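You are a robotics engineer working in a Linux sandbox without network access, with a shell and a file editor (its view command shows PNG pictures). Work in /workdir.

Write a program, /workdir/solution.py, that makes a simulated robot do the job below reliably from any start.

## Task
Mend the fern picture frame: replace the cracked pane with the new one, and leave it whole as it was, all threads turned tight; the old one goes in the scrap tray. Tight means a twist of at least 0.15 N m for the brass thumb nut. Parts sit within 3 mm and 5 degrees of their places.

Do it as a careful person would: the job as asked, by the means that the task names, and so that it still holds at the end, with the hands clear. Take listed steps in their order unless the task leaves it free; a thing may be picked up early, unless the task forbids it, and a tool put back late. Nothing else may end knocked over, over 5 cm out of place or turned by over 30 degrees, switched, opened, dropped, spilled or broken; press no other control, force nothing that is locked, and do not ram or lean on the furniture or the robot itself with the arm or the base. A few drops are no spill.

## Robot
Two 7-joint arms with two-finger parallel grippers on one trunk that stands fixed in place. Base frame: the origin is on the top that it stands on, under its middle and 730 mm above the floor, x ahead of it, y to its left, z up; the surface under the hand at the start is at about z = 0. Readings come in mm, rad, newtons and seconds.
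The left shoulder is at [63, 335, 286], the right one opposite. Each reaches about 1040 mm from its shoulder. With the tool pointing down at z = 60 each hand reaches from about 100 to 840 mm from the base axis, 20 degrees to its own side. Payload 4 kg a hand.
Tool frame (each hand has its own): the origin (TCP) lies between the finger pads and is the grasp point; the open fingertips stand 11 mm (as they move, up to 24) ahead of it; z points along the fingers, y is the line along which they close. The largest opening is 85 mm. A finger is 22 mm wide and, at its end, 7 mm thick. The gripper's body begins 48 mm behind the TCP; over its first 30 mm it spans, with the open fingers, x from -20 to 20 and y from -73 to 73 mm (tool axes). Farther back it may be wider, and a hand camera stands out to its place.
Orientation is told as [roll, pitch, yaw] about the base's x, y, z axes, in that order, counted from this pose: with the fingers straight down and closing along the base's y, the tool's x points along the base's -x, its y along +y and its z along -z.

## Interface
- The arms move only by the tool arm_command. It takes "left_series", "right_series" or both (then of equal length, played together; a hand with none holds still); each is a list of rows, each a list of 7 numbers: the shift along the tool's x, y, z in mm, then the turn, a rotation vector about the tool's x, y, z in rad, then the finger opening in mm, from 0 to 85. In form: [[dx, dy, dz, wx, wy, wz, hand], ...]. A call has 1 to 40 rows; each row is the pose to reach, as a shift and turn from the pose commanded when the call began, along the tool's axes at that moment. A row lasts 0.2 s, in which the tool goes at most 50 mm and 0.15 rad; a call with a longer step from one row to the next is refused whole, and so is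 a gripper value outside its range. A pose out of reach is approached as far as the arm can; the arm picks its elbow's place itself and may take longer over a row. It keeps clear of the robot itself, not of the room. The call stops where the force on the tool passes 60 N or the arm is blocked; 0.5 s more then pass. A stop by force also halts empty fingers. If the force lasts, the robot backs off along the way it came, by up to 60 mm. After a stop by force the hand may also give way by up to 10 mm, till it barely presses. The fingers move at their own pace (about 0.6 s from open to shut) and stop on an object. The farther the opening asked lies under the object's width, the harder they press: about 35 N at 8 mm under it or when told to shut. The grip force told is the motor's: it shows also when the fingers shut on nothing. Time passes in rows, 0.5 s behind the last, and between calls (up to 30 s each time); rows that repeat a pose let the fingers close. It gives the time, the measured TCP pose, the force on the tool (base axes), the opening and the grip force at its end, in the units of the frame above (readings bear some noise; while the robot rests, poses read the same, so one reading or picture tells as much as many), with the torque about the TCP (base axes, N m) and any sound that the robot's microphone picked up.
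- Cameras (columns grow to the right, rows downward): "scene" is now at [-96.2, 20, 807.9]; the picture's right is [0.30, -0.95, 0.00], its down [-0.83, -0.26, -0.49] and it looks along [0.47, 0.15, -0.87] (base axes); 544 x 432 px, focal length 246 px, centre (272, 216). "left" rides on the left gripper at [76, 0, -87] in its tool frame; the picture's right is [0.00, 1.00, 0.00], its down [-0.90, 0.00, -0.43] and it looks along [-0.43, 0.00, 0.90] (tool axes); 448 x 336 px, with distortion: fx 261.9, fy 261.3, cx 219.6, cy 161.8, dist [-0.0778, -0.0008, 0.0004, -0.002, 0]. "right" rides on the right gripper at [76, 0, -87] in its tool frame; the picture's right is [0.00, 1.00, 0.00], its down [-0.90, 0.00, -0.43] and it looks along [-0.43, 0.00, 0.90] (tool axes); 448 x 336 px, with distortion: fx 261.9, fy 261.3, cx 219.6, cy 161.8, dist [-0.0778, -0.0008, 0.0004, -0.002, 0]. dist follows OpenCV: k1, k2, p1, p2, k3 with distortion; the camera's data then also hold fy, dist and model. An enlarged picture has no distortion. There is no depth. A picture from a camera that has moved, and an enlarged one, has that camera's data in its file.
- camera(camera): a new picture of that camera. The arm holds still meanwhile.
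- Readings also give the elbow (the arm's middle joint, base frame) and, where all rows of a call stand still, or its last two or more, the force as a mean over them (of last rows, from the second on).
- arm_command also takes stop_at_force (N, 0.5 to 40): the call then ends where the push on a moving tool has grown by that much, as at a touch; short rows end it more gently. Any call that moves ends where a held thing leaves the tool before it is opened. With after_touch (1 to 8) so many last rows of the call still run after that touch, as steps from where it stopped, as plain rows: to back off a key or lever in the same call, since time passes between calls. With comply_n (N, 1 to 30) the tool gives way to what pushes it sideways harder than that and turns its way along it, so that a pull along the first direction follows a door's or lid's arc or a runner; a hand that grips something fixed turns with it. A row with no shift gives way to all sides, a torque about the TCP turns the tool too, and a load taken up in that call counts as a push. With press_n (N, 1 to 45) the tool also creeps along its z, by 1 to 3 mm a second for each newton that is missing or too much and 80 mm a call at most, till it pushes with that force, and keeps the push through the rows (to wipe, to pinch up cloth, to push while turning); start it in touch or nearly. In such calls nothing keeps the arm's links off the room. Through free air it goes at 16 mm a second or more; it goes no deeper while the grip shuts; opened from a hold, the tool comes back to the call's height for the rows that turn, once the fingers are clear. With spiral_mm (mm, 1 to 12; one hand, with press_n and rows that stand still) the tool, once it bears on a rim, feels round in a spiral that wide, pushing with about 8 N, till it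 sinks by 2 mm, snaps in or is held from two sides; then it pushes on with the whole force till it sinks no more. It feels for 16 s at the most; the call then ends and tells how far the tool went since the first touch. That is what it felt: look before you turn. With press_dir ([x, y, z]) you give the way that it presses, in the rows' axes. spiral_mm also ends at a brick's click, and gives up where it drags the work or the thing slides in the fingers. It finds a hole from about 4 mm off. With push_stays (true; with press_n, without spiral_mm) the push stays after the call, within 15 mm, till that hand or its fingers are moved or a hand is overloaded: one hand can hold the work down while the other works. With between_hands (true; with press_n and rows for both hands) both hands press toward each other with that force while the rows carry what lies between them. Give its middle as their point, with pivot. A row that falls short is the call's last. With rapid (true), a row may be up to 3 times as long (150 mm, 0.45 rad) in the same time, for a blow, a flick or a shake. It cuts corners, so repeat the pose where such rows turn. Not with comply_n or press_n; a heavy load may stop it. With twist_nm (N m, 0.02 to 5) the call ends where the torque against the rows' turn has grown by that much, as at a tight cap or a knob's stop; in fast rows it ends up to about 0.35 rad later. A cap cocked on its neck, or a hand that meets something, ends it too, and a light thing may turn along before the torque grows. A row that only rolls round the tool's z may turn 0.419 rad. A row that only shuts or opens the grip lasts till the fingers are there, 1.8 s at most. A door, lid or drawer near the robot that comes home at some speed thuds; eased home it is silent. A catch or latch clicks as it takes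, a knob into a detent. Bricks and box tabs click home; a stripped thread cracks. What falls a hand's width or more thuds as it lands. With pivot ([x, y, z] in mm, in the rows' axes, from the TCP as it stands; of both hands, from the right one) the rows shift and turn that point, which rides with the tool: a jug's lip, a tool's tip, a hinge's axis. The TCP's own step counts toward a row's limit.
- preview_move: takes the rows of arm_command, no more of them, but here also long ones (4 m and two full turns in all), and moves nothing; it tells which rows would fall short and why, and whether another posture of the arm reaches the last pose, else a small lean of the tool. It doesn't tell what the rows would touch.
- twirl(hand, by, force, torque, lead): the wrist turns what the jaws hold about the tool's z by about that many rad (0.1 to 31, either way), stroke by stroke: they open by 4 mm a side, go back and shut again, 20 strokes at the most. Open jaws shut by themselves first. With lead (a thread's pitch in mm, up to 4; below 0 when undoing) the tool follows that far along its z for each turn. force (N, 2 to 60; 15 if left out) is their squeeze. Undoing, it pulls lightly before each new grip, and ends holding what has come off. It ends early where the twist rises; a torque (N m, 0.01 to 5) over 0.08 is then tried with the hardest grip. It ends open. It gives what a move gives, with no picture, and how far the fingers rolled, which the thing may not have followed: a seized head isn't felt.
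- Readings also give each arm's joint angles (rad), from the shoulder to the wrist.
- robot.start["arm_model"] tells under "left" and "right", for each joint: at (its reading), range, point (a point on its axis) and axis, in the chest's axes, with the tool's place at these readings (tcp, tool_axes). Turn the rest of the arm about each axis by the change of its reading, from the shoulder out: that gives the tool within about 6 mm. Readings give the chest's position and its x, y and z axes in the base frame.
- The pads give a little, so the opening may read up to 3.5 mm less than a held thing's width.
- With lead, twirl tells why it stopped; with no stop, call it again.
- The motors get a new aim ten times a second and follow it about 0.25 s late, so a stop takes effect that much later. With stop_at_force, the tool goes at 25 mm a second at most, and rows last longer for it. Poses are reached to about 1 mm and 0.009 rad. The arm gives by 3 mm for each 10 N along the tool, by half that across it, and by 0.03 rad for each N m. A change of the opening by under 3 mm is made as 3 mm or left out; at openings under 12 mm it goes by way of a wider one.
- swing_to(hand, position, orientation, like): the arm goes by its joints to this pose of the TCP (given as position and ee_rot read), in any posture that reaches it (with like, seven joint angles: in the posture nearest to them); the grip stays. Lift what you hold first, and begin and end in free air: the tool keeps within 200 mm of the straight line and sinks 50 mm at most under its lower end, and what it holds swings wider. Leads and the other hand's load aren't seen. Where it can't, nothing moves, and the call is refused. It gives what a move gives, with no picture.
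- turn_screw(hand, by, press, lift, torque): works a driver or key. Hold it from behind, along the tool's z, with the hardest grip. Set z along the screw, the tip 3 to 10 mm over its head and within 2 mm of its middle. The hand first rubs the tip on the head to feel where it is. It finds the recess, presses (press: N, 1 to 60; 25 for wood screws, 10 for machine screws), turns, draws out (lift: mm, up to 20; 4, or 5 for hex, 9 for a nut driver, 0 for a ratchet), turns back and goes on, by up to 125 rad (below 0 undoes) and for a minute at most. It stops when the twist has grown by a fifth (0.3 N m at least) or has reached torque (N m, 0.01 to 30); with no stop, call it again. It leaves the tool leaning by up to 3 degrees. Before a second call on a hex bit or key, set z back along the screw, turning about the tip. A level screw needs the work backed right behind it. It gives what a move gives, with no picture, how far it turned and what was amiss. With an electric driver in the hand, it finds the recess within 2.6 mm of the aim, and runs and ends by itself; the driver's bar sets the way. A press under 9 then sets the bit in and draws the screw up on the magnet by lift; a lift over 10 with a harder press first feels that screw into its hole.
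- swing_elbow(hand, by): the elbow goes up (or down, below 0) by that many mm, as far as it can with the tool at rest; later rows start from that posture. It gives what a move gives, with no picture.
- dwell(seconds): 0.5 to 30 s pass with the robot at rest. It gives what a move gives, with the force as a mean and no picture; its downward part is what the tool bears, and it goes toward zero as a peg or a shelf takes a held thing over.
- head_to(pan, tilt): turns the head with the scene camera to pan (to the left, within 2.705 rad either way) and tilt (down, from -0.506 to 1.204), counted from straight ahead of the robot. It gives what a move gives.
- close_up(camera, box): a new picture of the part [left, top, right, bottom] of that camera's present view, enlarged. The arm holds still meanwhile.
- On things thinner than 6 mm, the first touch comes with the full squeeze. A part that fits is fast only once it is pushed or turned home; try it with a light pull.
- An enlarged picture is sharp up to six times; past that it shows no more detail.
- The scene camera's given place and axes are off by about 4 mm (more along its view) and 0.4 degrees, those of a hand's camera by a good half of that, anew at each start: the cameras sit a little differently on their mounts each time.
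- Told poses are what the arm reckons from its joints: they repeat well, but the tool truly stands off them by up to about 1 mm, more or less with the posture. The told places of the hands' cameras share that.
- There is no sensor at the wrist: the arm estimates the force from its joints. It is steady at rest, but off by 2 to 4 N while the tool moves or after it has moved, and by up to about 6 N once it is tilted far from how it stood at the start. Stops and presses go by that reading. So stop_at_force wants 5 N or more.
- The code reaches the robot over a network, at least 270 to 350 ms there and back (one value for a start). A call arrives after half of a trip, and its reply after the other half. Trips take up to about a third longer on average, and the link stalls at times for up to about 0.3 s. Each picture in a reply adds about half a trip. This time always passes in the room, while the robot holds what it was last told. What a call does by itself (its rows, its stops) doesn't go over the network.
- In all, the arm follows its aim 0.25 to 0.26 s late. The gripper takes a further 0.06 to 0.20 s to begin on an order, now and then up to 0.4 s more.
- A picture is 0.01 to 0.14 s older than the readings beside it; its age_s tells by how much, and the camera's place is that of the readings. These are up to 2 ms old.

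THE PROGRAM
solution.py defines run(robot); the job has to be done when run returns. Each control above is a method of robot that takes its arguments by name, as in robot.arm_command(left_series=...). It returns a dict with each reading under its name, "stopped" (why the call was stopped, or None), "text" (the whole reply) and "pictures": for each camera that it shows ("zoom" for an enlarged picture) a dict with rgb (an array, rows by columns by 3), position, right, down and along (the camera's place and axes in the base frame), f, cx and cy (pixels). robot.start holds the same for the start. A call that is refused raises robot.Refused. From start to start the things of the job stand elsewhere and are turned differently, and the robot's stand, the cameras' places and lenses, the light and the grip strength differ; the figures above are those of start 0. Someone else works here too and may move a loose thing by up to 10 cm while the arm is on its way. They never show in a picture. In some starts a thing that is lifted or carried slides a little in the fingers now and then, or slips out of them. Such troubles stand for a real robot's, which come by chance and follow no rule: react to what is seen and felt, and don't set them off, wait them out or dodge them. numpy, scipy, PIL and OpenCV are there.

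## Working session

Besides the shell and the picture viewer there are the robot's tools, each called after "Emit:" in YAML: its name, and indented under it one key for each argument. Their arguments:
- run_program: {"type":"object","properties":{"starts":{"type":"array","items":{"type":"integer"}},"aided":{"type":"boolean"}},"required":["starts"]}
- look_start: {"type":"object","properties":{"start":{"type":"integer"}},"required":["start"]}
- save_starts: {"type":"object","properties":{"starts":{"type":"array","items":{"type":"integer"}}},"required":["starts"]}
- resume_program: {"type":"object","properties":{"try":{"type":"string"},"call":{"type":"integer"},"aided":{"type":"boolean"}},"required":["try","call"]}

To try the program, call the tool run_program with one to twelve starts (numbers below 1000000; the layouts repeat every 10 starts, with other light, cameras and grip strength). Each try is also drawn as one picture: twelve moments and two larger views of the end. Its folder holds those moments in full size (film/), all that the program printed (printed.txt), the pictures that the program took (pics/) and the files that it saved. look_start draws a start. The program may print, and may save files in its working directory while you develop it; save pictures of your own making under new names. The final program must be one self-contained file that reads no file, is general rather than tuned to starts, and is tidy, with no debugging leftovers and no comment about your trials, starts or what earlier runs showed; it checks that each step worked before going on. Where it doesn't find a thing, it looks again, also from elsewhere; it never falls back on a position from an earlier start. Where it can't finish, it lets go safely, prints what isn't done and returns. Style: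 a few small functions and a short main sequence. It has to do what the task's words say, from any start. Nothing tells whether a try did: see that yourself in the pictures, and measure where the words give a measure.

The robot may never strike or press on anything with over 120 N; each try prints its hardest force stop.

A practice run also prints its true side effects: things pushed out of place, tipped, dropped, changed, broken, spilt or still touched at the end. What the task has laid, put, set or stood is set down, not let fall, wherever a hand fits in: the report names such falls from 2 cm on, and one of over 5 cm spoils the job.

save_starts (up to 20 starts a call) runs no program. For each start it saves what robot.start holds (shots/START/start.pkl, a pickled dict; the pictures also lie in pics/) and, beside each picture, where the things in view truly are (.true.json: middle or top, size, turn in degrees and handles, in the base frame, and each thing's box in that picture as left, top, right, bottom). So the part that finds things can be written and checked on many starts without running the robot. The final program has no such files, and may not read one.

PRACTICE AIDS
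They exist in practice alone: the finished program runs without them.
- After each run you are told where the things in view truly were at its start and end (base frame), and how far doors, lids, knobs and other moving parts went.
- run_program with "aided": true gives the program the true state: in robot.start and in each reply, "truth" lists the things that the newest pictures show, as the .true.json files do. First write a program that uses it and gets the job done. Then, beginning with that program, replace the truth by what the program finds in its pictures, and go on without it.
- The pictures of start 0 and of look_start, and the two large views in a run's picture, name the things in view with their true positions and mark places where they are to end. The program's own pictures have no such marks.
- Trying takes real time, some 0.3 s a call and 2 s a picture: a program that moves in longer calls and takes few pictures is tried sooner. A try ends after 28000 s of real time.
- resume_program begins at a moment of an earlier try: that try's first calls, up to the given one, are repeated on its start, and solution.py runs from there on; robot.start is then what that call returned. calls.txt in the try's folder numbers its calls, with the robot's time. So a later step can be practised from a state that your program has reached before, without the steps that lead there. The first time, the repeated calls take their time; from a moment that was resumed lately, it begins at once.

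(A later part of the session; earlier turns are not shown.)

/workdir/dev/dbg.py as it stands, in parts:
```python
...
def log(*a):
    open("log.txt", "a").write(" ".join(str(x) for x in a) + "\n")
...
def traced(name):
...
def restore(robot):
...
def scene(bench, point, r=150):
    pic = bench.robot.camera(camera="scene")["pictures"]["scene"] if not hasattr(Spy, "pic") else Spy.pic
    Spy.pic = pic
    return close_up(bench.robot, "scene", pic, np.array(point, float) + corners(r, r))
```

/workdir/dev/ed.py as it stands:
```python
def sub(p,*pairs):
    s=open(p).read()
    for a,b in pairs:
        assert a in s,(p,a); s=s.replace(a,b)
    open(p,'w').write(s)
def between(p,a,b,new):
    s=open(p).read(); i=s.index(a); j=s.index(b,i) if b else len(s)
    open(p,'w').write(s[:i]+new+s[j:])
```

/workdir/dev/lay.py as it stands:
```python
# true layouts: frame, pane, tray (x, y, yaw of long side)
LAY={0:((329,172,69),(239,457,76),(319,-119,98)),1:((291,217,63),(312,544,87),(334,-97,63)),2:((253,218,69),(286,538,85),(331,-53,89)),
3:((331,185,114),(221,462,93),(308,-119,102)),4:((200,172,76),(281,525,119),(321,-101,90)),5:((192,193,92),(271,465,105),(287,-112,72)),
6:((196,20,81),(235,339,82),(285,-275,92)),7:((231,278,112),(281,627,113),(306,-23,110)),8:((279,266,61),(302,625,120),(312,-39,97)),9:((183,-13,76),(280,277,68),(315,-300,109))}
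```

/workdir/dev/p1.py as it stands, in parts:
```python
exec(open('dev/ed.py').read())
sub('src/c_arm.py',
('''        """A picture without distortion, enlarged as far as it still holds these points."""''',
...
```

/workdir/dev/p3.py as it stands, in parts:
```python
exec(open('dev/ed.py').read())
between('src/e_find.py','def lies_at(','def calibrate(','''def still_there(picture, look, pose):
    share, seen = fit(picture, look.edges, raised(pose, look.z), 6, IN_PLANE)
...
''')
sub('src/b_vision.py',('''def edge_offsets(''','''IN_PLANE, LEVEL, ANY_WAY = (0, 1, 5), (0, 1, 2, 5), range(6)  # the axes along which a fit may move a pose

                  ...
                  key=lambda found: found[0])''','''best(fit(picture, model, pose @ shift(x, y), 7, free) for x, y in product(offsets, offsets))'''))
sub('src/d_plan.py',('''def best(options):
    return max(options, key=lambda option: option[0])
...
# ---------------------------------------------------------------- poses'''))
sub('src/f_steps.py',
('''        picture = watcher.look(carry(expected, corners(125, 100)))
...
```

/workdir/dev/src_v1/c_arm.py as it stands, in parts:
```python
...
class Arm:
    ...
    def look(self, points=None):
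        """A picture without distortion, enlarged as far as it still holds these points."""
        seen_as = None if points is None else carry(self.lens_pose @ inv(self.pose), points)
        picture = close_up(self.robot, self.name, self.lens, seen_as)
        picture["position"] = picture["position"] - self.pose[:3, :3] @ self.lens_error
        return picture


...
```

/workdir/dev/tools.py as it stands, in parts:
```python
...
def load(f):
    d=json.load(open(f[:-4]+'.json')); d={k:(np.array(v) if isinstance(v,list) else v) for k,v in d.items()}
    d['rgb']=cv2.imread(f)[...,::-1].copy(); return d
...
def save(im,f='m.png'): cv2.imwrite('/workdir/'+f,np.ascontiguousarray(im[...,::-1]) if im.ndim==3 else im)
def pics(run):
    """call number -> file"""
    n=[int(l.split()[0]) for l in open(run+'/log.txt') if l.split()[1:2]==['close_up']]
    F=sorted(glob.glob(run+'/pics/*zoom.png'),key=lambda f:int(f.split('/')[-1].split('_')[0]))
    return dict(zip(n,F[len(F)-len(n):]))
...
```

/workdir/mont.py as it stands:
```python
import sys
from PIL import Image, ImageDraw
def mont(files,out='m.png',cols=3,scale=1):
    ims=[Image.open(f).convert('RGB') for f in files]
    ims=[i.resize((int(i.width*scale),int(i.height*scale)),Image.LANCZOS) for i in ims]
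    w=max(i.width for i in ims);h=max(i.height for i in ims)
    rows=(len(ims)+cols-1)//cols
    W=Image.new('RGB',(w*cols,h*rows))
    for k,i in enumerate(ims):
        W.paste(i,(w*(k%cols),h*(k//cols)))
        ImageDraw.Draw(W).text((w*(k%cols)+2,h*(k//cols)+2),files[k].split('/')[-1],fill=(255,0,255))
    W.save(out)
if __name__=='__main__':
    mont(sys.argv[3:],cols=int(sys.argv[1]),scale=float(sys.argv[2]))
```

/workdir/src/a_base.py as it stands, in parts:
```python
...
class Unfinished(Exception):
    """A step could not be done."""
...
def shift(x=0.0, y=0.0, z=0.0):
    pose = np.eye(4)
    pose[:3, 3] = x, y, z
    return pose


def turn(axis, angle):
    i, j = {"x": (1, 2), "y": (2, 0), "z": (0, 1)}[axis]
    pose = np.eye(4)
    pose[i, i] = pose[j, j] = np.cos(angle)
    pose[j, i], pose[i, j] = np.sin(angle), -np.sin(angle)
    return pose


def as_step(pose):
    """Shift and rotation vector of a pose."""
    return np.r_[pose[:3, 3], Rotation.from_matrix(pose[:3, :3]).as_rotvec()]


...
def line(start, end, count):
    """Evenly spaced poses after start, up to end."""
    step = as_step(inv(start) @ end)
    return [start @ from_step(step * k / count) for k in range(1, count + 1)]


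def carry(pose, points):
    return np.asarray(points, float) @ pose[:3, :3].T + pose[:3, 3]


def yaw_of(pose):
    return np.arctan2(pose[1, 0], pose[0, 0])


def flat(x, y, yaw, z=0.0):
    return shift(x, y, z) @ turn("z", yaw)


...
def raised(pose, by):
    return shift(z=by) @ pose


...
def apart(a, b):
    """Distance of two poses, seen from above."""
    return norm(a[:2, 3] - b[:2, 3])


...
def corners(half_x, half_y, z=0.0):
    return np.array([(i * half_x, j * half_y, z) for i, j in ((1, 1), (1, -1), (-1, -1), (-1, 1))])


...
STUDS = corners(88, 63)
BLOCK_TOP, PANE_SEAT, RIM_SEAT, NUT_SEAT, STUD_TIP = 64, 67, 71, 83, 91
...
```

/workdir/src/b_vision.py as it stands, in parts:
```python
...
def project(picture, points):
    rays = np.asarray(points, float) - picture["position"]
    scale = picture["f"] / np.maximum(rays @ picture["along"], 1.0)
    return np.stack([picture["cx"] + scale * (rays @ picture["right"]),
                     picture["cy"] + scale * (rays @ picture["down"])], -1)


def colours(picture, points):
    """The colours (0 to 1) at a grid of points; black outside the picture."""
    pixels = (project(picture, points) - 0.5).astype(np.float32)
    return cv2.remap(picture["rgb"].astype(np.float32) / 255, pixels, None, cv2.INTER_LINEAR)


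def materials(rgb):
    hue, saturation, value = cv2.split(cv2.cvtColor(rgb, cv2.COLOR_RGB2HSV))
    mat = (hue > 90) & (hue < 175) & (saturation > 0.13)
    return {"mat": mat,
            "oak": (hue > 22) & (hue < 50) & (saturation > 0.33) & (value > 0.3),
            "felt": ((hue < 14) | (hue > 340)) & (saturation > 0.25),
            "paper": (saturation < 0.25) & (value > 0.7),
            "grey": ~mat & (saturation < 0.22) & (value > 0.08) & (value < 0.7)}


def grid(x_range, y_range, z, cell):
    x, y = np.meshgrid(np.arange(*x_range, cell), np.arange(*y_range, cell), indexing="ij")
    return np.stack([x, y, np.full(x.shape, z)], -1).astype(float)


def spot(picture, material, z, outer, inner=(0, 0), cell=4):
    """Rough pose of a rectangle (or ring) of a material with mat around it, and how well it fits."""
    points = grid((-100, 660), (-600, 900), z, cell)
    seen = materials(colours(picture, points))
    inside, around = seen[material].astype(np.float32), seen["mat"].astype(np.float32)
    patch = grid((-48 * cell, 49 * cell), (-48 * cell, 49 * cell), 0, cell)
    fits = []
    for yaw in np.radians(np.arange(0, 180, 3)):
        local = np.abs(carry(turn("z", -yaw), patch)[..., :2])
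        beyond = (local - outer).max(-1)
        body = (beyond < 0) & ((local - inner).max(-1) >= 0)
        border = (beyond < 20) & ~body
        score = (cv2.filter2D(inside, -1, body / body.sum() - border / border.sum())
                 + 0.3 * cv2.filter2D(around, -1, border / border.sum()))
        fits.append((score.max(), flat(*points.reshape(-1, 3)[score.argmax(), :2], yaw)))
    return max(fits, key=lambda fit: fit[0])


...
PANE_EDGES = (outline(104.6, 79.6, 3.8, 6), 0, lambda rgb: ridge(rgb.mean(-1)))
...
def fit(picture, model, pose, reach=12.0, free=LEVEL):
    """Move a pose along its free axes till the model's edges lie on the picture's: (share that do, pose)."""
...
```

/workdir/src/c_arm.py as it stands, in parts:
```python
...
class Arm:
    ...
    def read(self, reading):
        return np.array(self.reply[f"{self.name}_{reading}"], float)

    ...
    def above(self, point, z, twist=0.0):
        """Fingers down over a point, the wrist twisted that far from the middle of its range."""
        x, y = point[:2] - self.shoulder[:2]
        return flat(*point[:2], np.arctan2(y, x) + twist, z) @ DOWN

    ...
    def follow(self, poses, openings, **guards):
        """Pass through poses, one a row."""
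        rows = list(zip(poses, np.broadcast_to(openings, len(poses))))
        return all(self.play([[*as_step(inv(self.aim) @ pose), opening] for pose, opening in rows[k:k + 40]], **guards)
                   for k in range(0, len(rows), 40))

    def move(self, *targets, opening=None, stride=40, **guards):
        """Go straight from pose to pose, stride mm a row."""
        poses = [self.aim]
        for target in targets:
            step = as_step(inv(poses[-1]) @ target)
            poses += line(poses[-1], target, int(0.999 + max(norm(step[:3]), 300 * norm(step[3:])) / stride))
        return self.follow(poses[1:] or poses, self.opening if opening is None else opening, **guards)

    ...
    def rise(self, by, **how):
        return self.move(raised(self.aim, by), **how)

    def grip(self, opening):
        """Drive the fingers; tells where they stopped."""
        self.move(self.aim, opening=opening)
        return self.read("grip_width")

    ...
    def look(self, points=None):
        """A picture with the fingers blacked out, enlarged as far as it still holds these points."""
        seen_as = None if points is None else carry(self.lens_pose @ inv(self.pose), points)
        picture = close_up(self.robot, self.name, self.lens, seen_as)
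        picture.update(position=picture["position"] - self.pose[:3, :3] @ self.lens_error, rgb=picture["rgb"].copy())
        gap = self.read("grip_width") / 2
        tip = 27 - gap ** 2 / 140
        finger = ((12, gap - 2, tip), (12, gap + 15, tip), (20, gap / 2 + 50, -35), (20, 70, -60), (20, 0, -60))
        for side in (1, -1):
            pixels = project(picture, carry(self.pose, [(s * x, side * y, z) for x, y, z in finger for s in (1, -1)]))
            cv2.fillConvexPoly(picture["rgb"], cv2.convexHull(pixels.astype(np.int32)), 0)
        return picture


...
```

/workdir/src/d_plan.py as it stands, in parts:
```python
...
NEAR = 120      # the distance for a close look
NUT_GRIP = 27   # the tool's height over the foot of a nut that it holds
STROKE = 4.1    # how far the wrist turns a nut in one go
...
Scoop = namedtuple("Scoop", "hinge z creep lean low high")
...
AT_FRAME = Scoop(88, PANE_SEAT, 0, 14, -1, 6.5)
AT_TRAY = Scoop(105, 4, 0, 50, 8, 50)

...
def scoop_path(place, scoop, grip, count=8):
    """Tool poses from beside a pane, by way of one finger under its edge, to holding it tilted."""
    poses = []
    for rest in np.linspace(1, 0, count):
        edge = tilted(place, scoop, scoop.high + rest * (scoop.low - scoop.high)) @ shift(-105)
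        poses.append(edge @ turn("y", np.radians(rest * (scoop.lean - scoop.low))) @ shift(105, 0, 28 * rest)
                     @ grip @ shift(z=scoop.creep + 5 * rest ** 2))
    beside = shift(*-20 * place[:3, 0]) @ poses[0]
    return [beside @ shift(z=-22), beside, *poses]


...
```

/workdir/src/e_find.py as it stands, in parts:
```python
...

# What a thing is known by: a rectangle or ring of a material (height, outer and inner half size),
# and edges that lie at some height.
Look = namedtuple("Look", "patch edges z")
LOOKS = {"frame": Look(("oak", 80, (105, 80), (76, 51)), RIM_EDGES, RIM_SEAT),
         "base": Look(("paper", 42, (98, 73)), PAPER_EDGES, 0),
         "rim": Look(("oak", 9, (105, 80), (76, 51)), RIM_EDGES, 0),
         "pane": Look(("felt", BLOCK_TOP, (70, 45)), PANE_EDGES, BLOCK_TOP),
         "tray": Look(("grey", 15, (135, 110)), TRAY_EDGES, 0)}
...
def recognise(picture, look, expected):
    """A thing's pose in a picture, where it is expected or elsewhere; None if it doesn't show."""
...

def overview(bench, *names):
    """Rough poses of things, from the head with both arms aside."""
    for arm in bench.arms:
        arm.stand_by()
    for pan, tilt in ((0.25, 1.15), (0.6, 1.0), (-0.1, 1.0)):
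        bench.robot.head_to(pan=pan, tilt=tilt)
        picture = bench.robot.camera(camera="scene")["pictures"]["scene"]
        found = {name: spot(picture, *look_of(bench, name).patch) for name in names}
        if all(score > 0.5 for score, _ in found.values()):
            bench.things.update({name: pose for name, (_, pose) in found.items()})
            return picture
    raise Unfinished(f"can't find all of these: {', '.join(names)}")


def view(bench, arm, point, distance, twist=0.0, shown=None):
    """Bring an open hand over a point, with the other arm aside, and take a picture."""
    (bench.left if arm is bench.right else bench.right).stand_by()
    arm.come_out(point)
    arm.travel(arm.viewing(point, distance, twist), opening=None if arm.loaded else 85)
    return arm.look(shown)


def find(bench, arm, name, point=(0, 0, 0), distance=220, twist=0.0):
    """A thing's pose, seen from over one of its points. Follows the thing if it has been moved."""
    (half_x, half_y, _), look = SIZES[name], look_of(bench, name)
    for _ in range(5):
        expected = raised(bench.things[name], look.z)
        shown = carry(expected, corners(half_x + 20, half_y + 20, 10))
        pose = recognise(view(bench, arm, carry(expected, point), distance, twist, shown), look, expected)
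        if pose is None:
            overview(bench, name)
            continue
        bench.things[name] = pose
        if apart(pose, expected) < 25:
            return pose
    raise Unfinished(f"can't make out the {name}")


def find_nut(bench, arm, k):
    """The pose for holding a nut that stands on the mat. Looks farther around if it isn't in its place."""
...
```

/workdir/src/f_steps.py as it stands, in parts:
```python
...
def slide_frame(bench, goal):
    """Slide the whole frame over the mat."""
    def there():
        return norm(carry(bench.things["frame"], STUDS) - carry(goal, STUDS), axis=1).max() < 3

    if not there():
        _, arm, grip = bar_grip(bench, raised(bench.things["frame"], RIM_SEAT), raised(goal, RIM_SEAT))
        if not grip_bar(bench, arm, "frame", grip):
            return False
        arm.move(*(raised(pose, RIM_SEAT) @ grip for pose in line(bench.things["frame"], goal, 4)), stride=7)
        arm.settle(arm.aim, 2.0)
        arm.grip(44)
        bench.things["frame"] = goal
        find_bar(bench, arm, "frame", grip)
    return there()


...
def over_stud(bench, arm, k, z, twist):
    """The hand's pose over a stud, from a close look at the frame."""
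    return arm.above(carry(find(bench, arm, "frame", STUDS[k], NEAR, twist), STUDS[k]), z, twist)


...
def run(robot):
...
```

```bash
cd /workdir && ./lq 013_23 270 290 110; echo; J=1 ./lq 013_23 364 385 200; echo; ./lq 013_24 488 562 100 | grep -v "^[0-9]* r 1 t\|^[0-9]* r 11 t " | head -40; echo;  ./lq 013_29 394 412 120
```

```text
270 l 6 sf=12 t 821.6 [410.6,325.4,25.7] [-2.2,1.6,-0.4] [-0.26,-0.21,-0.14] 44.4 0.1 
271 l 1 t 823.0 [410.6,325.3,25.8] [-2.2,1.5,-1.1] [-0.41,-0.29,-0.15] 28.1 34.1 
272 l 7 t 825.3 [410.3,324.7,160.2] [-2.5,2.4,-4.2] [-0.57,-0.31,0.05] 28.1 33.7 
 T oak rim [419. 415. 140.] -96.0 0
273 l 15 t 829.1 [338.5,86.9,132.4] [-1.4,0.2,-2.6] [-0.2,-0.2,-0.12] 28.1 33.6 
 T oak rim [301. 170. 112.] -66.0 0
 > search 0.86 [300.95 169.7 105.2 -0.53 -0.13 114.19]
275 l 1 t 831.1 [338.9,86.7,128.1] [-1.8,1.0,-3.1] [-0.3,-0.23,0.0] 28.1 33.1 
 T oak rim [300. 169. 108.] -65.0 1
276 l 1 t 832.1 [338.9,86.6,128.4] [-1.7,0.8,-3.0] [-0.27,-0.2,0.0] 28.1 33.7 
277 l 1 t 833.1 [339.8,88.2,128.1] [-1.1,1.2,-0.9] [-0.28,-0.1,-0.02] 28.1 33.5 
278 l 1 t 834.3 [338.9,86.5,128.1] [-1.5,2.3,-2.3] [-0.42,-0.18,-0.05] 28.1 33.8 
279 l 1 t 835.3 [338.3,87.4,128.6] [-1.1,1.4,-2.4] [-0.32,-0.09,-0.06] 28.1 33.7 
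 > search 0.86 [300.27 169.78 100.31 -1.17 0.7 114.82]
281 l 2 t 837.5 [339.7,87.5,128.2] [-0.8,1.2,-3.9] [-0.22,0.01,-0.05] 28.1 33.6 
282 l 1 t 838.5 [338.7,86.1,127.8] [-1.1,0.6,-3.6] [-0.12,0.01,-0.04] 28.1 33.7 
283 l 1 t 839.6 [338.7,86.9,128.5] [-0.2,1.3,-3.1] [-0.21,0.13,-0.05] 28.1 33.6 
284 l 1 t 840.6 [339.8,87.4,127.8] [-0.6,1.2,-2.6] [-0.25,0.07,-0.02] 28.1 33.8 
285 l 1 t 841.6 [338.6,86.8,128.4] [-0.8,1.3,-2.9] [-0.25,0.02,0.0] 28.1 33.5 
 > search 0.91 [300.77 169.44 96.81 -2.97 1.01 114.44]
287 l 4 t 844.3 [341.2,87.0,130.8] [-2.1,1.6,-4.0] [-0.4,-0.13,-0.06] 28.1 34.3 
 T oak rim [302. 170. 114.] -66.0 5
288 l 1 t 845.3 [339.9,86.8,131.5] [-0.8,1.1,-4.7] [-0.33,0.09,-0.02] 28.1 34.0 
289 l 1 t 846.3 [340.8,87.2,130.8] [-0.8,0.6,-4.1] [-0.25,0.05,-0.01] 28.1 33.4 
290 l 1 t 847.4 [340.7,87.2,130.6] [-1.0,0.1,-3.6] [-0.17,0.0,-0.01] 28.1 33.6 

364 swing r 0 t 953.4 [270.7,-63.3,399.8] [-0.4,-0.1,-0.3] [0.06,-0.13,-0.14] 85.2 0.1 [ 0.8 0.1 -0.1 1.5 0. 1.6 -0. ] 
365 r 24 t 959.1 [148.8,190.0,119.7] [0.7,-1.0,-0.4] [0.17,-0.02,-0.08] 85.2 0.1 [ 1.1 0.8 -0.6 1.5 0.4 1. 2.1] 
 > nuts_seen [array([148.59, 189.71, 0. ])]
367 r 2 t 961.3 [148.3,189.4,47.0] [-0.3,0.0,-0.8] [0.06,-0.15,-0.13] 36.4 0.1 [ 1.1 0.9 -0.5 1.5 0.5 0.9 2. ] 
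368 r 4 sf=12 t 963.0 [148.7,189.9,26.4] [0.2,-0.9,-0.2] [0.1,-0.01,-0.14] 36.4 0.1 [ 1.1 0.9 -0.5 1.5 0.5 0.8 2. ] 
369 r 1 t 964.0 [148.9,189.9,27.1] [0.2,-1.0,-0.1] [0.11,-0.01,-0.13] 36.4 0.1 [ 1.1 0.9 -0.5 1.5 0.5 0.8 2. ] 
370 r 1 t 965.7 [148.2,189.9,28.0] [0.4,-1.1,2.3] [0.14,0.06,-0.14] 21.9 37.3 [ 1.1 0.9 -0.5 1.5 0.5 0.8 2. ] 
371 r 7 t 968.0 [147.9,189.9,160.5] [0.5,-0.3,-1.6] [0.07,0.04,-0.14] 21.9 37.3 [ 1.1 0.7 -0.6 1.4 0.4 1.1 2.1] 
 T nut [150. 191. 140.] 144.0 0
372 r 4 t 969.6 [207.5,224.0,190.9] [0.6,-0.8,-0.7] [0.03,0.1,-0.17] 21.9 37.2 [ 1.1 0.8 -0.5 1.2 0.3 1.3 1.8] 
 T nut [210. 224. 170.] 119.0 0
 > fit 0.91 [300.76 169.96 71.04 0. 0. 114.73]
374 r 2 t 971.4 [206.0,223.8,122.9] [0.3,-0.1,0.0] [-0.02,0.02,-0.21] 21.9 36.9 [ 1.1 0.8 -0.5 1.3 0.4 1.1 1.8] 
 T nut [208. 224. 102.] 119.0 0
 T nut [451. 181. 8.] -17.0 0
375 r 1 t 972.4 [207.6,223.9,122.8] [0.4,-0.2,-0.3] [-0.02,0.01,-0.22] 21.9 37.9 [ 1.1 0.8 -0.5 1.3 0.4 1.1 1.8] 
376 r 1 t 973.5 [206.3,223.4,123.4] [0.3,-0.3,-0.5] [-0.01,-0.01,-0.22] 21.9 36.5 [ 1.1 0.8 -0.5 1.3 0.4 1.1 1.8] 
377 r 1 t 974.5 [206.4,223.4,123.2] [0.3,-0.3,-0.6] [0.0,0.0,-0.22] 21.9 37.4 [ 1.1 0.8 -0.5 1.3 0.4 1.1 1.8] 
378 r 1 t 975.5 [207.5,223.2,122.0] [0.4,-0.3,-0.8] [0.01,0.03,-0.2] 21.9 37.4 [ 1.1 0.8 -0.5 1.3 0.4 1.1 1.8] 
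379 r 6 sf=8 t 977.9 [207.3,223.6,118.9] [-0.1,-0.9,0.2] [0.03,-0.05,-0.2] 21.9 36.9 [ 1.1 0.8 -0.5 1.3 0.4 1.1 1.8] stopped in row 6 (right hand): the force on the tool changed by as much as was aske
 T nut [209. 224. 99.] 119.0 0
380 r 14 t 983.1 [207.1,224.0,124.1] [1.1,0.5,-1.1] [-0.03,-0.09,-0.1] 22.4 36.6 [ 1.8 0.9 1. 1.3 -0.8 1.3 -1.5] 
 > tugs_in_vain False
381 r 2 t 984.3 [207.4,223.6,160.6] [0.6,-0.1,-2.1] [0.03,0.0,-0.16] 22.4 36.8 [ 1.8 0.9 1. 1.3 -0.7 1.4 -1.5] 
 T nut [208. 224. 140.] -114.0 3
382 r 40 t 993.1 [157.2,194.0,160.2] [-1.2,-0.4,-1.6] [0.07,-0.3,-0.13] 22.4 37.2 [ 1.4 0.7 0. 1.4 -0. 1.1 1.8] 
 T nut [158. 194. 140.] 112.0 2
 T nut [410. 260. 8.] -56.0 0
383 r 11 t 995.0 [150.7,190.1,159.7] [0.5,-0.6,-0.3] [0.1,-0.07,-0.1] 13.6 0.1 [ 1.3 0.6 -0.1 1.4 0.1 1.1 2.3] stopped in row 6 (right hand): the held thing left the tool
 T nut [136. 229. 8.] 112.0 0
=== RAISED put_on_nut Unfinished('the right arm did not get through')
<run_path>.Unfinished: the right arm did not get through
384 l 1 t 996.0 [60.0,670.3,400.0] [-1.3,0.4,-1.4] [-0.03,-0.21,-0.1] 85.2 0.0 [-1.5 0.1 0.1 1.5 -0. 1.6 0. ] 
385 l 9 sf=15 t 998.6 [59.6,669.9,444.7] [-2.2,2.0,-2.8] [-0.27,-0.43,-0.06] 85.2 0.1 [-1.5 0.1 0.1 1.4 -0. 1.7 0. ] 

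488 r 2 t 1299.6 [420.8,119.9,47.0] [0.7,1.9,1.2] [-0.21,-0.03,-0.11] 36.4 0.0 
489 r 4 sf=12 t 1301.2 [421.3,120.1,26.8] [-0.1,1.9,1.9] [-0.29,-0.14,-0.02] 36.4 0.1 
491 r 7 t 1305.0 [421.2,119.8,159.7] [-0.6,0.5,-0.6] [0.02,-0.22,-0.02] 22.8 36.8 
 T nut [421. 120. 140.] -82.0 0
492 r 24 t 1310.7 [350.6,122.9,191.2] [1.4,1.1,-2.1] [-0.05,0.14,-0.2] 22.8 36.4 
 T nut [352. 123. 172.] 87.0 0
 > fit 0.99 [291.62 214.01 71.09 0. 0. 88.13]
494 r 2 t 1312.5 [351.7,124.2,122.4] [0.3,0.2,0.4] [0.08,0.07,0.0] 22.8 36.7 
 T nut [353. 124. 103.] 87.0 0
 T nut [233. 305. 90.] 62.0 0
499 r 6 sf=8 t 1319.0 [351.7,124.0,118.1] [0.1,1.6,2.6] [-0.15,0.01,-0.01] 22.8 36.6 stopped in row 
 T nut [353. 124. 99.] 87.0 0
500 r 14 t 1324.0 [350.6,124.4,120.9] [-1.3,5.3,-9.3] [-0.51,-0.25,0.02] 22.4 41.4 
 T new pane [292. 215. 72.] -92.0 1
 T nut [351. 125. 101.] -132.0 1
 > tugs_in_vain True
 T new pane [293. 214. 69.] -92.0 0
 T nut [353. 124. 96.] -133.0 0
504 r 11 twist_nm=0.3 t 1336.5 [353.7,122.0,118.8] [0.9,-2.5,0.7] [-0.45,-0.02,-0.03] 22.8 43.6 
507 r 11 twist_nm=0.3 t 1349.7 [352.2,121.2,118.2] [2.3,-2.3,0.4] [-0.28,-0.12,0.01] 22.8 35.8 
510 r 11 twist_nm=0.3 t 1363.6 [351.6,122.5,117.4] [0.4,-2.7,-0.2] [-0.33,-0.12,-0.01] 22.8 42.9 
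513 r 11 twist_nm=0.3 t 1375.8 [352.3,122.4,116.6] [-0.8,-3.8,0.5] [-0.24,-0.39,-0.07] 22.8 43.7 
 T nut [352. 123. 93.] 4.0 0
 T nut [171. -20. 8.] -114.0 0
516 r 11 twist_nm=0.3 t 1387.4 [351.6,122.4,115.7] [0.3,-3.8,0.2] [-0.22,-0.23,-0.11] 22.4 43.1 
519 r 11 twist_nm=0.3 t 1399.1 [351.7,122.5,115.0] [0.0,-4.2,1.8] [-0.25,-0.08,-0.04] 22.8 43.2 
522 r 11 twist_nm=0.3 t 1410.9 [352.1,122.8,114.0] [2.7,-2.8,-0.1] [-0.32,-0.09,-0.06] 22.4 43.2 
525 r 11 twist_nm=0.3 t 1425.0 [351.9,122.4,113.9] [2.9,-1.2,0.7] [-0.2,-0.18,0.03] 22.4 42.5 
528 r 11 twist_nm=0.3 t 1434.5 [351.6,123.7,113.8] [0.8,1.2,0.5] [-0.23,-0.28,-0.1] 22.8 41.1 stoppe
531 r 11 twist_nm=0.3 t 1441.7 [350.9,123.6,113.7] [-0.9,0.5,0.7] [0.23,0.01,-0.25] 22.4 43.2 stoppe
 T nut [352. 123. 90.] 47.0 0
534 r 11 twist_nm=0.3 t 1448.6 [351.3,123.3,113.7] [0.7,1.0,-0.3] [-0.15,0.18,-0.22] 22.4 41.3 stopp
537 r 11 twist_nm=0.3 t 1458.5 [351.5,123.0,113.7] [0.0,0.8,1.1] [-0.26,-0.4,-0.12] 22.4 42.0 stoppe
540 r 11 twist_nm=0.3 t 1465.3 [351.8,123.2,113.4] [-0.5,0.9,2.0] [-0.14,-0.15,-0.29] 22.4 41.1 stop
543 r 11 twist_nm=0.3 t 1472.0 [352.0,123.2,113.3] [-0.5,1.3,-0.1] [-0.06,-0.25,-0.24] 22.8 42.0 sto
546 r 11 twist_nm=0.3 t 1479.0 [351.3,123.6,113.5] [1.0,0.7,0.3] [0.02,-0.09,-0.17] 22.4 41.9 stoppe
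549 r 11 twist_nm=0.3 t 1486.1 [351.0,123.9,113.4] [-2.0,1.1,0.8] [-0.08,-0.41,-0.32] 22.4 40.4 stop
552 r 11 twist_nm=0.3 t 1492.6 [351.3,123.8,113.3] [-0.6,1.2,0.0] [-0.09,-0.18,-0.11] 22.4 42.0 stop
555 r 11 twist_nm=0.3 t 1499.5 [351.3,123.7,113.4] [0.3,3.1,0.5] [-0.5,-0.16,-0.23] 22.4 40.8 stoppe
558 r 11 twist_nm=0.3 t 1506.5 [351.1,123.9,113.4] [-0.4,1.0,2.2] [-0.31,-0.04,-0.13] 22.4 41.0 stop

394 r 4 sf=12 t 1167.1 [439.8,-179.2,27.4] [-2.8,-2.5,0.1] [0.51,-0.42,0.1] 36.5 0.0 
395 r 1 t 1168.2 [439.7,-179.3,27.4] [-2.8,-2.7,0.0] [0.54,-0.43,0.11] 36.5 0.1 
396 r 1 t 1169.2 [439.5,-179.5,26.1] [-2.2,-2.8,0.3] [0.55,-0.38,0.09] 36.5 0.0 
397 r 1 t 1170.2 [439.8,-179.3,27.4] [-2.1,-2.7,-0.2] [0.49,-0.36,0.04] 36.5 0.1 
398 r 1 t 1171.3 [439.7,-179.4,27.2] [-2.1,-2.7,-0.2] [0.48,-0.37,0.07] 36.5 0.0 
399 r 1 t 1173.2 [439.7,-179.3,27.3] [-2.1,-2.7,-0.6] [0.5,-0.38,0.06] 22.8 35.2 
400 r 7 t 1175.5 [439.8,-178.4,160.0] [-1.8,-2.7,-0.7] [0.41,-0.19,0.1] 22.8 35.2 
 T nut [ 441. -179. 140.] 67.0 0
401 r 5 t 1177.6 [268.5,-118.4,190.5] [-1.7,-1.5,0.8] [0.32,-0.31,0.08] 22.8 35.0 
 T nut [ 270. -119. 171.] 71.0 0
 > fit 0.99 [215.84 -24.56 70.72 0. 0. 85.18]
403 r 2 t 1179.3 [271.4,-118.1,122.8] [-3.3,-2.2,-0.2] [0.39,-0.41,0.18] 22.8 35.5 
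 T nut [ 272. -118. 103.] 71.0 0
404 r 1 t 1180.4 [271.2,-118.1,122.9] [-3.3,-2.2,-0.2] [0.39,-0.41,0.17] 22.8 35.1 
405 r 1 t 1181.4 [270.8,-117.0,122.9] [-3.6,-2.6,-0.2] [0.48,-0.46,0.16] 22.8 35.3 
406 r 1 t 1182.5 [271.8,-118.0,123.7] [-3.6,-2.4,-0.6] [0.39,-0.44,0.13] 22.8 34.9 
407 r 1 t 1183.6 [270.7,-117.2,122.3] [-3.3,-2.2,-0.8] [0.43,-0.46,0.05] 22.8 35.8 
408 r 6 sf=8 t 1185.8 [270.9,-117.4,118.5] [-2.6,-3.4,0.2] [0.52,-0.25,0.06] 22.8 35.1 stopped in row 6 (right hand): th
 T nut [ 272. -117. 99.] 71.0 0
409 r 14 t 1190.6 [271.3,-117.4,123.4] [-0.9,-2.6,-0.9] [0.43,-0.17,0.09] 22.8 34.8 
 > tugs_in_vain False
410 r 2 t 1192.1 [271.0,-117.3,160.2] [-2.0,-0.5,-1.3] [0.2,-0.39,0.05] 22.8 34.6 
 T nut [ 270. -116. 140.] -154.0 2
411 r 18 t 1197.3 [349.8,-59.1,39.4] [-1.6,-2.7,0.4] [0.58,-0.28,0.04] 22.8 34.7 
 T nut [349. -59. 19.] -85.0 2
412 r 3 t 1198.9 [349.8,-59.0,27.8] [-1.4,-1.2,3.6] [0.31,-0.24,0.17] 22.8 34.6 
 T nut [349. -58. 8.] -85.0 1
```

```bash
cd /workdir && ./lq 013_27 3 16 110; grep -h "^[0-9]* arm_c . 6 stop_at_force=8" runs/013_*/log.txt | awk '{print $3,$8,$9,($22=="in"||$21=="in"||$20=="in")?"STOP":""}' | paste - - ; grep -B3 "T scrap tray" runs/013_start29/log.txt | cut -c1-130 | tail -9; python - <<'E'
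exec(open('dev/tools.py').read())
import subprocess
p=pics('runs/013_start27'); k=sorted(p)
subprocess.run(['python','mont.py','2','1.5',p[k[0]],p[k[1]]])
E
```

```text
3 head_to 
4 camera scene
 > spot oak 0.974067 [228. 272. 0. 0. 0. 111.]
 > spot felt 0.7309456 [ 328. -328. 0. 0. 0. 27.]
 > spot grey 1.1825271 [308. -28. 0. 0. 0. 111.]
5 swing l 0 t 27.2 [271.6,63.7,400.6] [-0.9,1.5,-1.1] [-0.23,-0.17,0.03] 85.2 0.1 
6 l 10 t 30.3 [320.8,-310.8,284.4] [-1.6,0.2,-0.3] [-0.05,-0.19,0.14] 85.2 0.1 
 > fit 0.14 [ 310.42 -326.85 27.77 0. 0. 38.84]
 > spot felt 0.8430818 [ 348. -340. 0. 0. 0. 27.]
 > fit 0.04 [ 340.37 -356.67 99.34 0. 0. 25.14]
8 l 10 t 35.2 [271.6,63.0,399.7] [-1.0,0.2,0.9] [-0.06,-0.28,0.04] 85.2 0.1 
9 swing l 0 t 43.2 [59.7,670.0,399.9] [-0.1,-0.3,0.3] [0.1,-0.09,-0.06] 85.2 0.1 
10 head_to 
11 camera scene
 > spot felt 0.72710806 [ 328. -324. 0. 0. 0. 27.]
12 swing l 0 t 52.7 [271.1,63.8,399.5] [-0.2,0.1,-0.2] [-0.12,-0.03,0.07] 85.2 0.0 
13 l 10 t 56.5 [321.1,-307.0,285.1] [-0.2,0.3,0.3] [-0.13,0.02,0.17] 85.2 0.0 
 > fit 0.14 [ 305.06 -326.94 42.35 0. 0. 37.09]
 > spot felt 0.838849 [ 348. -340. 0. 0. 0. 27.]
 > fit 0.06 [ 332.68 -361.33 90.78 0. 0. 39.96]
15 l 10 t 60.5 [271.1,64.9,400.8] [-0.6,-0.2,0.4] [0.1,-0.26,-0.04] 85.2 0.1 
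16 swing l 0 t 67.7 [60.3,670.3,400.2] [-0.5,-0.3,-0.5] [0.13,-0.18,0.02] 85.2 0.0 
r [238.5,317.3,115.2] [-0.6,-0.2,4.4] 	l [363.1,324.3,116.1] [0.5,0.5,2.6] 
r [372.3,149.3,116.9] [-0.3,-2.6,5.1] 	r [246.0,142.9,114.9] [0.9,-1.1,1.1] 
r [234.7,339.3,115.7] [-1.4,1.1,3.9] 	l [360.2,338.4,115.9] [-2.2,-0.4,2.0] 
r [359.9,163.4,116.2] [-0.2,-1.5,3.7] 	r [232.8,166.4,115.7] [0.0,-0.6,2.9] 
r [207.3,223.6,118.9] [-0.1,-0.9,0.2] STOP	r [231.3,303.8,115.9] [0.0,1.3,3.2] 
l [358.8,298.8,118.0] [-0.4,-1.3,6.2] 	r [351.7,124.0,118.1] [0.1,1.6,2.6] STOP
r [232.6,276.2,117.4] [-0.9,-1.9,3.2] 	l [358.5,279.4,116.5] [0.6,-0.4,4.5] 
r [361.0,102.8,116.5] [-2.8,-2.4,2.7] 	r [234.9,100.2,117.1] [-2.3,-2.3,6.8] 
r [157.3,121.1,116.9] [1.5,-1.1,3.2] 	r [283.9,124.3,117.7] [1.4,-0.6,0.1] STOP
l [287.6,-51.5,115.9] [0.9,-0.9,-0.2] 	r [160.7,-55.1,115.9] [0.7,-1.2,2.9] 
r [155.5,65.1,116.0] [-1.3,-2.3,4.0] 	l [283.2,57.2,116.0] [-1.2,2.8,1.5] 
r [270.9,-117.4,118.5] [-2.6,-3.4,0.2] STOP	r [271.4,-118.4,115.7] [-1.8,-1.7,4.0] 
l [145.2,-107.4,116.0] [-1.4,1.3,-1.2] 	
      T brass thumb nut [266.  57.  90.] -104.0 0
      T brass thumb nut [ 222. -114.   90.] -104.0 0
      T cracked pane [183. -13.  69.] -104.0 0
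      T scrap tray [ 315. -300.   15.] -71.0 0
--
214 arm_c r 11 t 698.5 [303.0,-203.0,60.3] [-2.7,-0.3,-0.4] [0.13,-0.37,0.11] 60.0 0.1 [ 0.8  0.9 -0.   1.8  0.3  1.3 -0.9]  
      T oak rim [391. -17.   6.] -94.0 0
      T cracked pane [ 322. -296.    6.] 109.0 180
      T scrap tray [ 312. -278.   15.] -70.0 0
```

View /workdir/m.png

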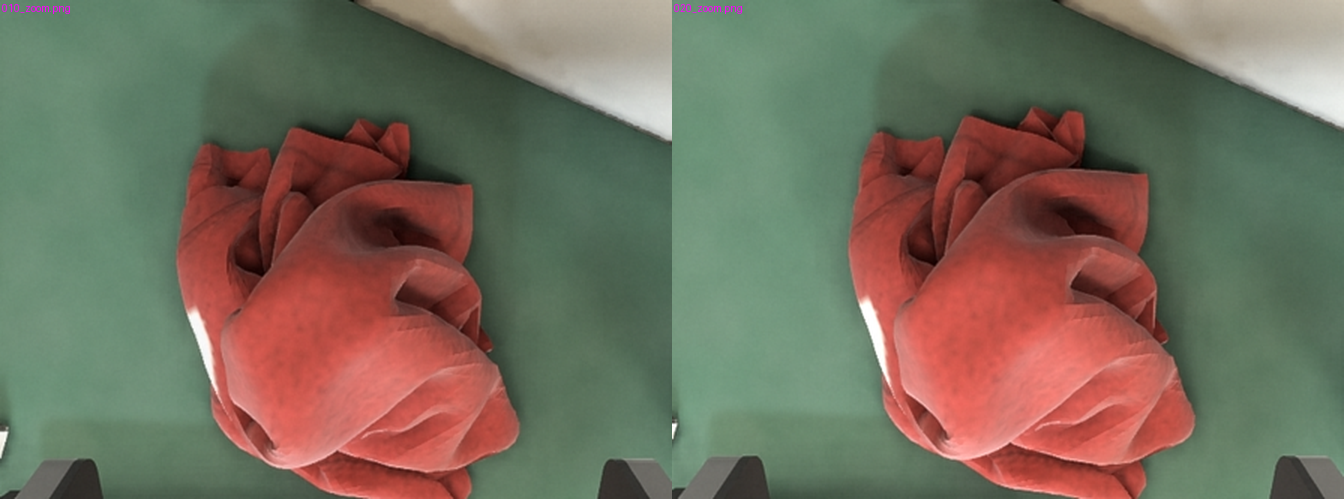

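```bash
cd /workdir && cat > dev/t10.py <<'E'
__name__='x'
exec(open('dev/t8.py').read()); exec(open('dev/lay.py').read())
ims=[];crops=[]
for r in sorted(glob.glob('runs/013_*')+glob.glob('runs/007_*')):
    s=int(r.split('start')[1]); p=load(sorted(glob.glob(r+'/pics/*scene.png'))[1]); l=LAY[s%10][1]; N=flat(l[0],l[1],np.radians(l[2]))
    sc,T=spot(p,*LOOKS['pane'].patch)
    rgb=colours(p,carry(N,grid((-60,60),(-35,35),64,2))); hsv=np.median(cv2.cvtColor(rgb,cv2.COLOR_RGB2HSV).reshape(-1,3),0)
    print(s,round(float(sc),2),round(apart(T,N)),hsv,round(fit(p,PANE_EDGES,raised(T,64))[0],2))
    crops.append((colours(p,carry(N,grid((-130,130),(-100,100),64,1.5)))*255).astype(np.uint8))
    if s==27: big=p['rgb']
c=np.vstack([np.hstack(crops[k:k+7]+[crops[0]*0]*(7-len(crops[k:k+7]))) for k in (0,7,14)])
save(np.hstack([cv2.resize(big,(int(544*c.shape[0]/432),c.shape[0])),c]))
E
python dev/t10.py; ./lq 013_29 208 216 150
```

```text
10 0.97 7 [3.55 0.5  0.45] 0.71
11 0.97 6 [3.18 0.44 0.45] 0.79
12 0.98 6 [4.07 0.5  0.45] 0.62
13 0.76 24 [5.38 0.47 0.5 ] 0.55
14 1.01 1 [6.42 0.51 0.45] 0.75
15 1.05 7 [2.19 0.48 0.45] 0.69
16 1.04 6 [2.07 0.49 0.41] 0.74
17 0.74 36 [4.24 0.43 0.5 ] 0.31
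18 0.84 23 [4.77 0.45 0.48] 0.5
19 1.04 5 [4.19 0.54 0.47] 0.91
20 0.92 5 [5.39 0.53 0.52] 0.68
21 0.95 4 [5.57 0.49 0.52] 0.69
22 0.91 3 [8.7  0.56 0.44] 0.66
23 0.79 4 [5.81 0.53 0.56] 0.58
24 1.02 3 [4.57 0.5  0.49] 0.62
25 1.01 4 [2.33 0.49 0.55] 0.62
26 1.06 3 [3.37 0.53 0.37] 0.7
27 0.73 956 [19.22  0.35  0.47] 0.36
28 0.71 32 [9.24 0.53 0.55] 0.55
29 1.02 8 [5.37 0.5  0.42] 0.75
208 r 15 sf=15 t 679.3 [216.0,-126.7,135.7] [-3.8,-1.3,-6.1] [0.94,0.13,-0.57] 4.2 33.0 
 T cracked pane [212. -26. 124.] -94.0 7
209 r 40 t 688.2 [324.9,-292.0,191.1] [-2.0,-1.4,-1.8] [0.37,-0.2,0.13] 4.2 33.3 
 T cracked pane [ 333. -352. 110.] 109.0 126
210 r 1 t 689.3 [321.9,-282.6,177.6] [-0.9,-1.3,-0.7] [0.35,-0.18,0.15] 4.2 33.1 
 T cracked pane [ 332. -347. 100.] 109.0 130
211 r 5 t 691.2 [321.8,-282.8,163.3] [-1.3,-1.3,-0.9] [0.3,-0.03,0.18] 4.2 33.0 
 T cracked pane [ 331. -347. 86.] 109.0 130
212 r 1 t 693.0 [321.8,-282.7,163.2] [-1.4,-0.8,-0.2] [0.23,-0.08,0.18] 14.1 0.5 
213 r 8 t 695.5 [303.8,-238.0,50.3] [-2.4,-1.2,15.2] [1.14,-0.29,-0.05] 59.3 0.0 
 T cracked pane [ 323. -322. 17.] 109.0 174
214 r 11 t 698.5 [303.0,-203.0,60.3] [-2.7,-0.3,-0.4] [0.13,-0.37,0.11] 60.0 0.1 
 T oak rim [391. -17. 6.] -94.0 0
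 T cracked pane [ 322. -296. 6.] 109.0 180
 T scrap tray [ 312. -278. 15.] -70.0 0
215 r 6 t 700.5 [303.2,-203.2,299.8] [-1.5,-0.9,-2.0] [0.04,-0.19,0.09] 60.0 0.1 
216 swing r 0 t 703.6 [398.9,-298.6,400.8] [-1.9,-1.2,-0.3] [0.18,-0.23,0.13] 60.0 0.1 
```

View /workdir/m.png

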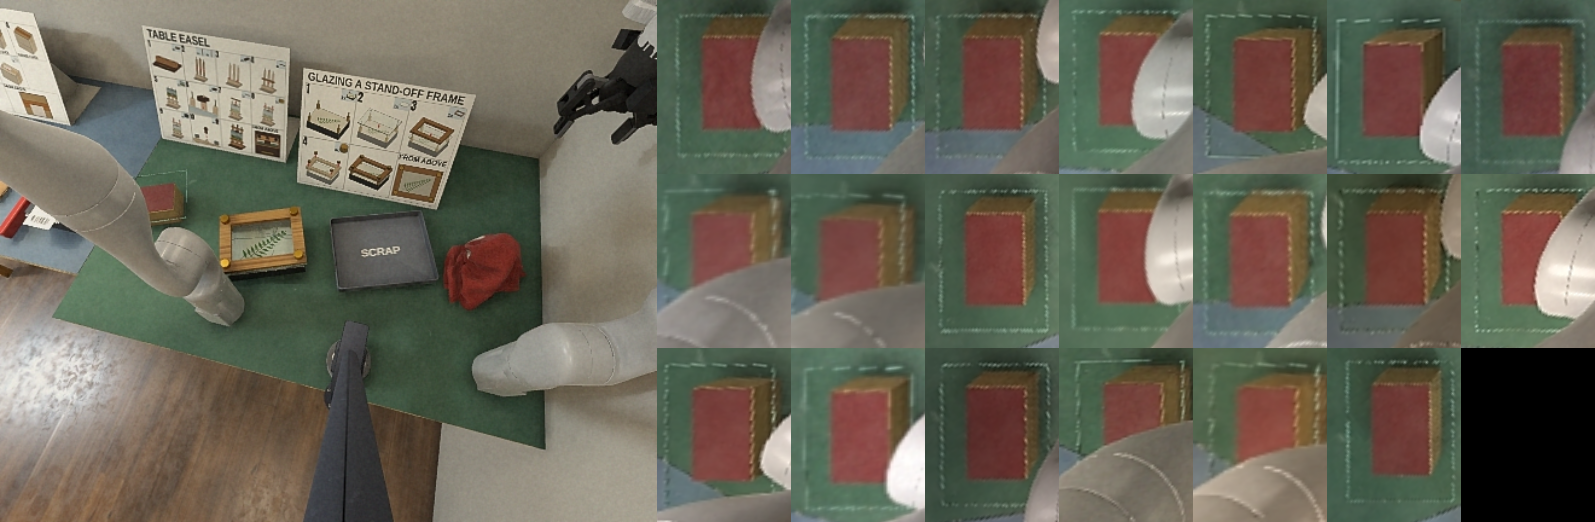

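```bash
cd /workdir && cat > dev/t11.py <<'E'
__name__='x'
exec(open('dev/t8.py').read()); exec(open('dev/lay.py').read())
src=open('src/b_vision.py').read()
for w in (1,2,3):
  exec(src.replace('body / body.sum() - border',f'body / body.sum() - {w} * border'))
  rows=[]
  for r in sorted(glob.glob('runs/013_*')+glob.glob('runs/007_*')):
    s=int(r.split('start')[1]); p=load(sorted(glob.glob(r+'/pics/*scene.png'))[1]); row=[]
    for n,l in zip(('frame','pane','tray'),LAY[s%10]):
        N=flat(l[0],l[1],np.radians(l[2])); m=np.zeros(p['rgb'].shape,np.uint8)
        cv2.fillConvexPoly(m,project(p,carry(N,corners(165,140,LOOKS[n].patch[1]))).astype(np.int32),(1,1,1))
        a,T=spot(dict(p,rgb=p['rgb']*m),*LOOKS[n].patch); b,_=spot(dict(p,rgb=p['rgb']*(1-m)),*LOOKS[n].patch); row+=[a,b,apart(T,N)]
    rows.append(row)
  rows=np.array(rows); print(w,'true min',rows[:,0::3].min(0),'false max',rows[:,1::3].max(0),'err',rows[:,2::3].max(0))
E
python dev/t11.py
```

```text
1 true min [0.93 0.63 0.9 ] false max [0.54 0.74 0.74] err [11.4  55.08 11.05]
2 true min [0.79 0.63 0.62] false max [0.53 0.58 0.62] err [11.4  55.08 11.05]
3 true min [0.64 0.63 0.34] false max [0.53 0.58 0.56] err [11.4  55.01 11.4 ]
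```

```bash
cd /workdir && cat > dev/p4.py <<'E'
exec(open('dev/ed.py').read())
sub('src/b_vision.py',
('def spot(picture, material, z, outer, inner=(0, 0), cell=4):','def spot(picture, material, z, outer, inner=(0, 0), spill=1, cell=4):'),
('body / body.sum() - border','body / body.sum() - spill * border'),
('''def materials(rgb):''','''def black_out(picture, points):
    """Hide the convex shape that these points span."""
    hull = cv2.convexHull(project(picture, points).astype(np.int32))
    picture["rgb"] = cv2.fillConvexPoly(picture["rgb"].copy(), hull, 0)


def materials(rgb):'''))
sub('src/c_arm.py',
('''        picture.update(position=picture["position"] - self.pose[:3, :3] @ self.lens_error, rgb=picture["rgb"].copy())
''','''        picture["position"] = picture["position"] - self.pose[:3, :3] @ self.lens_error
'''),
('''            pixels = project(picture, carry(self.pose, [(s * x, side * y, z) for x, y, z in finger for s in (1, -1)]))
            cv2.fillConvexPoly(picture["rgb"], cv2.convexHull(pixels.astype(np.int32)), 0)
''','''            black_out(picture, carry(self.pose, [(s * x, side * y, z) for x, y, z in finger for s in (1, -1)]))
'''))
sub('src/e_find.py',
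('''a rectangle or ring of a material (height, outer and inner half size),
# and edges that lie at some height.''','''a rectangle or ring of a material (height, outer and inner half size,
# how much more of it nearby counts against it), and edges that lie at some height.'''),
('("felt", BLOCK_TOP, (70, 45))','("felt", BLOCK_TOP, (70, 45), (0, 0), 2.5)'),
('def overview(bench, *names):','def overview(bench, *names, ruled_out=()):'),
('''        found = {name: spot(''','''        for pose in ruled_out:
            black_out(picture, carry(pose, corners(80, 60, 50)))
        found = {name: spot('''))
between('src/e_find.py','''    for _ in range(5):
        expected''','''    raise Unfinished(f"can't make out''','''    tried = []
    for farther in (0, 80) * 4:
        expected = raised(bench.things[name], look.z)
        shown = carry(expected, corners(half_x + 20 + farther, half_y + 20 + farther, 10))
        pose = recognise(view(bench, arm, carry(expected, point), distance + farther, twist, shown), look, expected)
        if pose is not None:
            bench.things[name] = pose
            if apart(pose, expected) < 25:
                return pose
        elif farther:
            overview(bench, name, ruled_out=tried)
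            tried.append(bench.things[name])
''')
sub('src/d_plan.py',('Scoop(105, 4, 0, 50, 8, 50)','Scoop(105, 4, 0, 55, 9, 50)'),
('shift(*-20 * place[:3, 0])','shift(*-8 * place[:3, 0])'),('beside @ shift(z=-22)','beside @ shift(z=-36)'))
sub('src/f_steps.py',('axis=1).max() < 3\n','axis=1).max() < 7\n'),
('''        arm.move(*(raised(pose, RIM_SEAT) @ grip for pose in line(bench.things["frame"], goal, 4)), stride=7)
''','''        start = bench.things["frame"]
        lag = turn("z", np.clip(3 * yaw_of(inv(start) @ goal), -0.06, 0.06))  # the wrist gives by so much
        arm.move(*(raised(pose, RIM_SEAT) @ grip for pose in line(start, goal @ lag, 4)), stride=7)
'''))
E
python dev/p4.py; timeout 550 python dev/t3.py | cut -c1-60
cat > dev/m4.py <<'E'
for n in ("fit","search","spot","nuts_seen","tugs_in_vain"): traced(n)
def nut(arm):
    log("   nut",[(t['centre'],t['yaw'],t['tilt']) for t in arm.robot.last.get('truth',[]) if t['name']=='brass thumb nut' and norm(np.array(t['centre'][:2])-arm.pose[:2,3])<30])
def err(arm): s=as_step(inv(arm.aim)@arm.pose); return np.r_[s[:3],s[3:]*1000]
def main(robot):
    bench=restore(robot)
    E={}
    for arm in bench.arms:
        for k in (0,2):
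            p=carry(bench.things["frame"],STUDS[k]); view(bench,arm,p+(0,0,71),NEAR)
            for j in range(3):
                T=arm.above(p+(5*j,0,0),150,1.5-j*.3)
                arm.move(shift(15,15,40)@T); arm.move(T); E.setdefault("fast",[]).append(err(arm))
                arm.move(T); E.setdefault("again",[]).append(err(arm))
                arm.follow([T]*4,85); E.setdefault("again4",[]).append(err(arm))
                arm.rise(-6,stride=1.5); E.setdefault("slow",[]).append(err(arm))
                arm.rise(-4); E.setdefault("step4",[]).append(err(arm))
    for k,v in E.items(): v=np.array(v); log("ERR",k,v.mean(0),v.std(0),np.abs(v).max(0))
    pickle.dump(E,open("E.pkl","wb"))
    for k,off in enumerate(((0,0),(1.5,0),(0,-2),(-2,2))):
        arm=bench.right
        hold = find_nut(bench, arm, k)
        arm.move(raised(hold, 20), opening=36); arm.move(hold, stride=5, stop_at_force=12); arm.grip(14)
        del bench.things[f"nut {k}"]
        arm.move(shift(*off)@over_stud(bench, arm, k, STUD_TIP + NUT_GRIP + 5, STROKE / 2))
        arm.rise(-5, stride=1.5); nut(arm)
        arm.follow([arm.aim]*3,14,press_n=8,spiral_mm=3); nut(arm); log(arm.reply["text"][:400])
        for j in range(4 if k<2 else 1):
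            arm.reply=arm.robot.twirl(hand=arm.name,by=31 if k<2 else 8,force=30 if k%2 else 15,torque=.2,lead=1.0); arm.aim=arm.pose; nut(arm)
            if arm.reply["stopped"]: break
        arm.grip(36)
def run(robot):
    try: main(robot)
    except Exception as e: log(traceback.format_exc()); print(repr(e))
E
python dev/build.py dev/m4.py runs/013_start23/state_361.txt; sed -n 360,362p runs/013_start23/calls.txt
```

```text
10 [329. 187.] 79 move [ 0. 15.] 10 ease 14 [(29, 'r'), (30,
11 [306. 217.] 93 move [15.  0.] 30 ease 14 [(26, 'r'), (76,
12 [313. 218.] 89 move [60.  0.] 20 ease 14 [(31, 'r'), (67,
13 [301. 170.] 94 move [-30. -15.] -20 ease 14 [(29, 'r'), (
14 [290. 232.] 86 move [90. 60.] 10 ease 14 [(17, 'r'), (71,
15 [297. 193.] 92 move [105.   0.] 0 ease 14 [(20, 'r'), (64
16 [226.  20.] 101 move [30.  0.] 20 ease 14 [(24, 'r'), (77
17 [306. 263.] 92 move [ 75. -15.] -20 ease 14 [(17, 'r'), (
18 [339. 281.] 81 move [60. 15.] 20 ease 14 [(16, 'l'), (16,
19 [213. -28.] 86 move [ 30. -15.] 10 ease 14 [(15, 'l'), (7
360 940.2 s arm_command
361 940.5 s close_up
362 943.4 s arm_command
```

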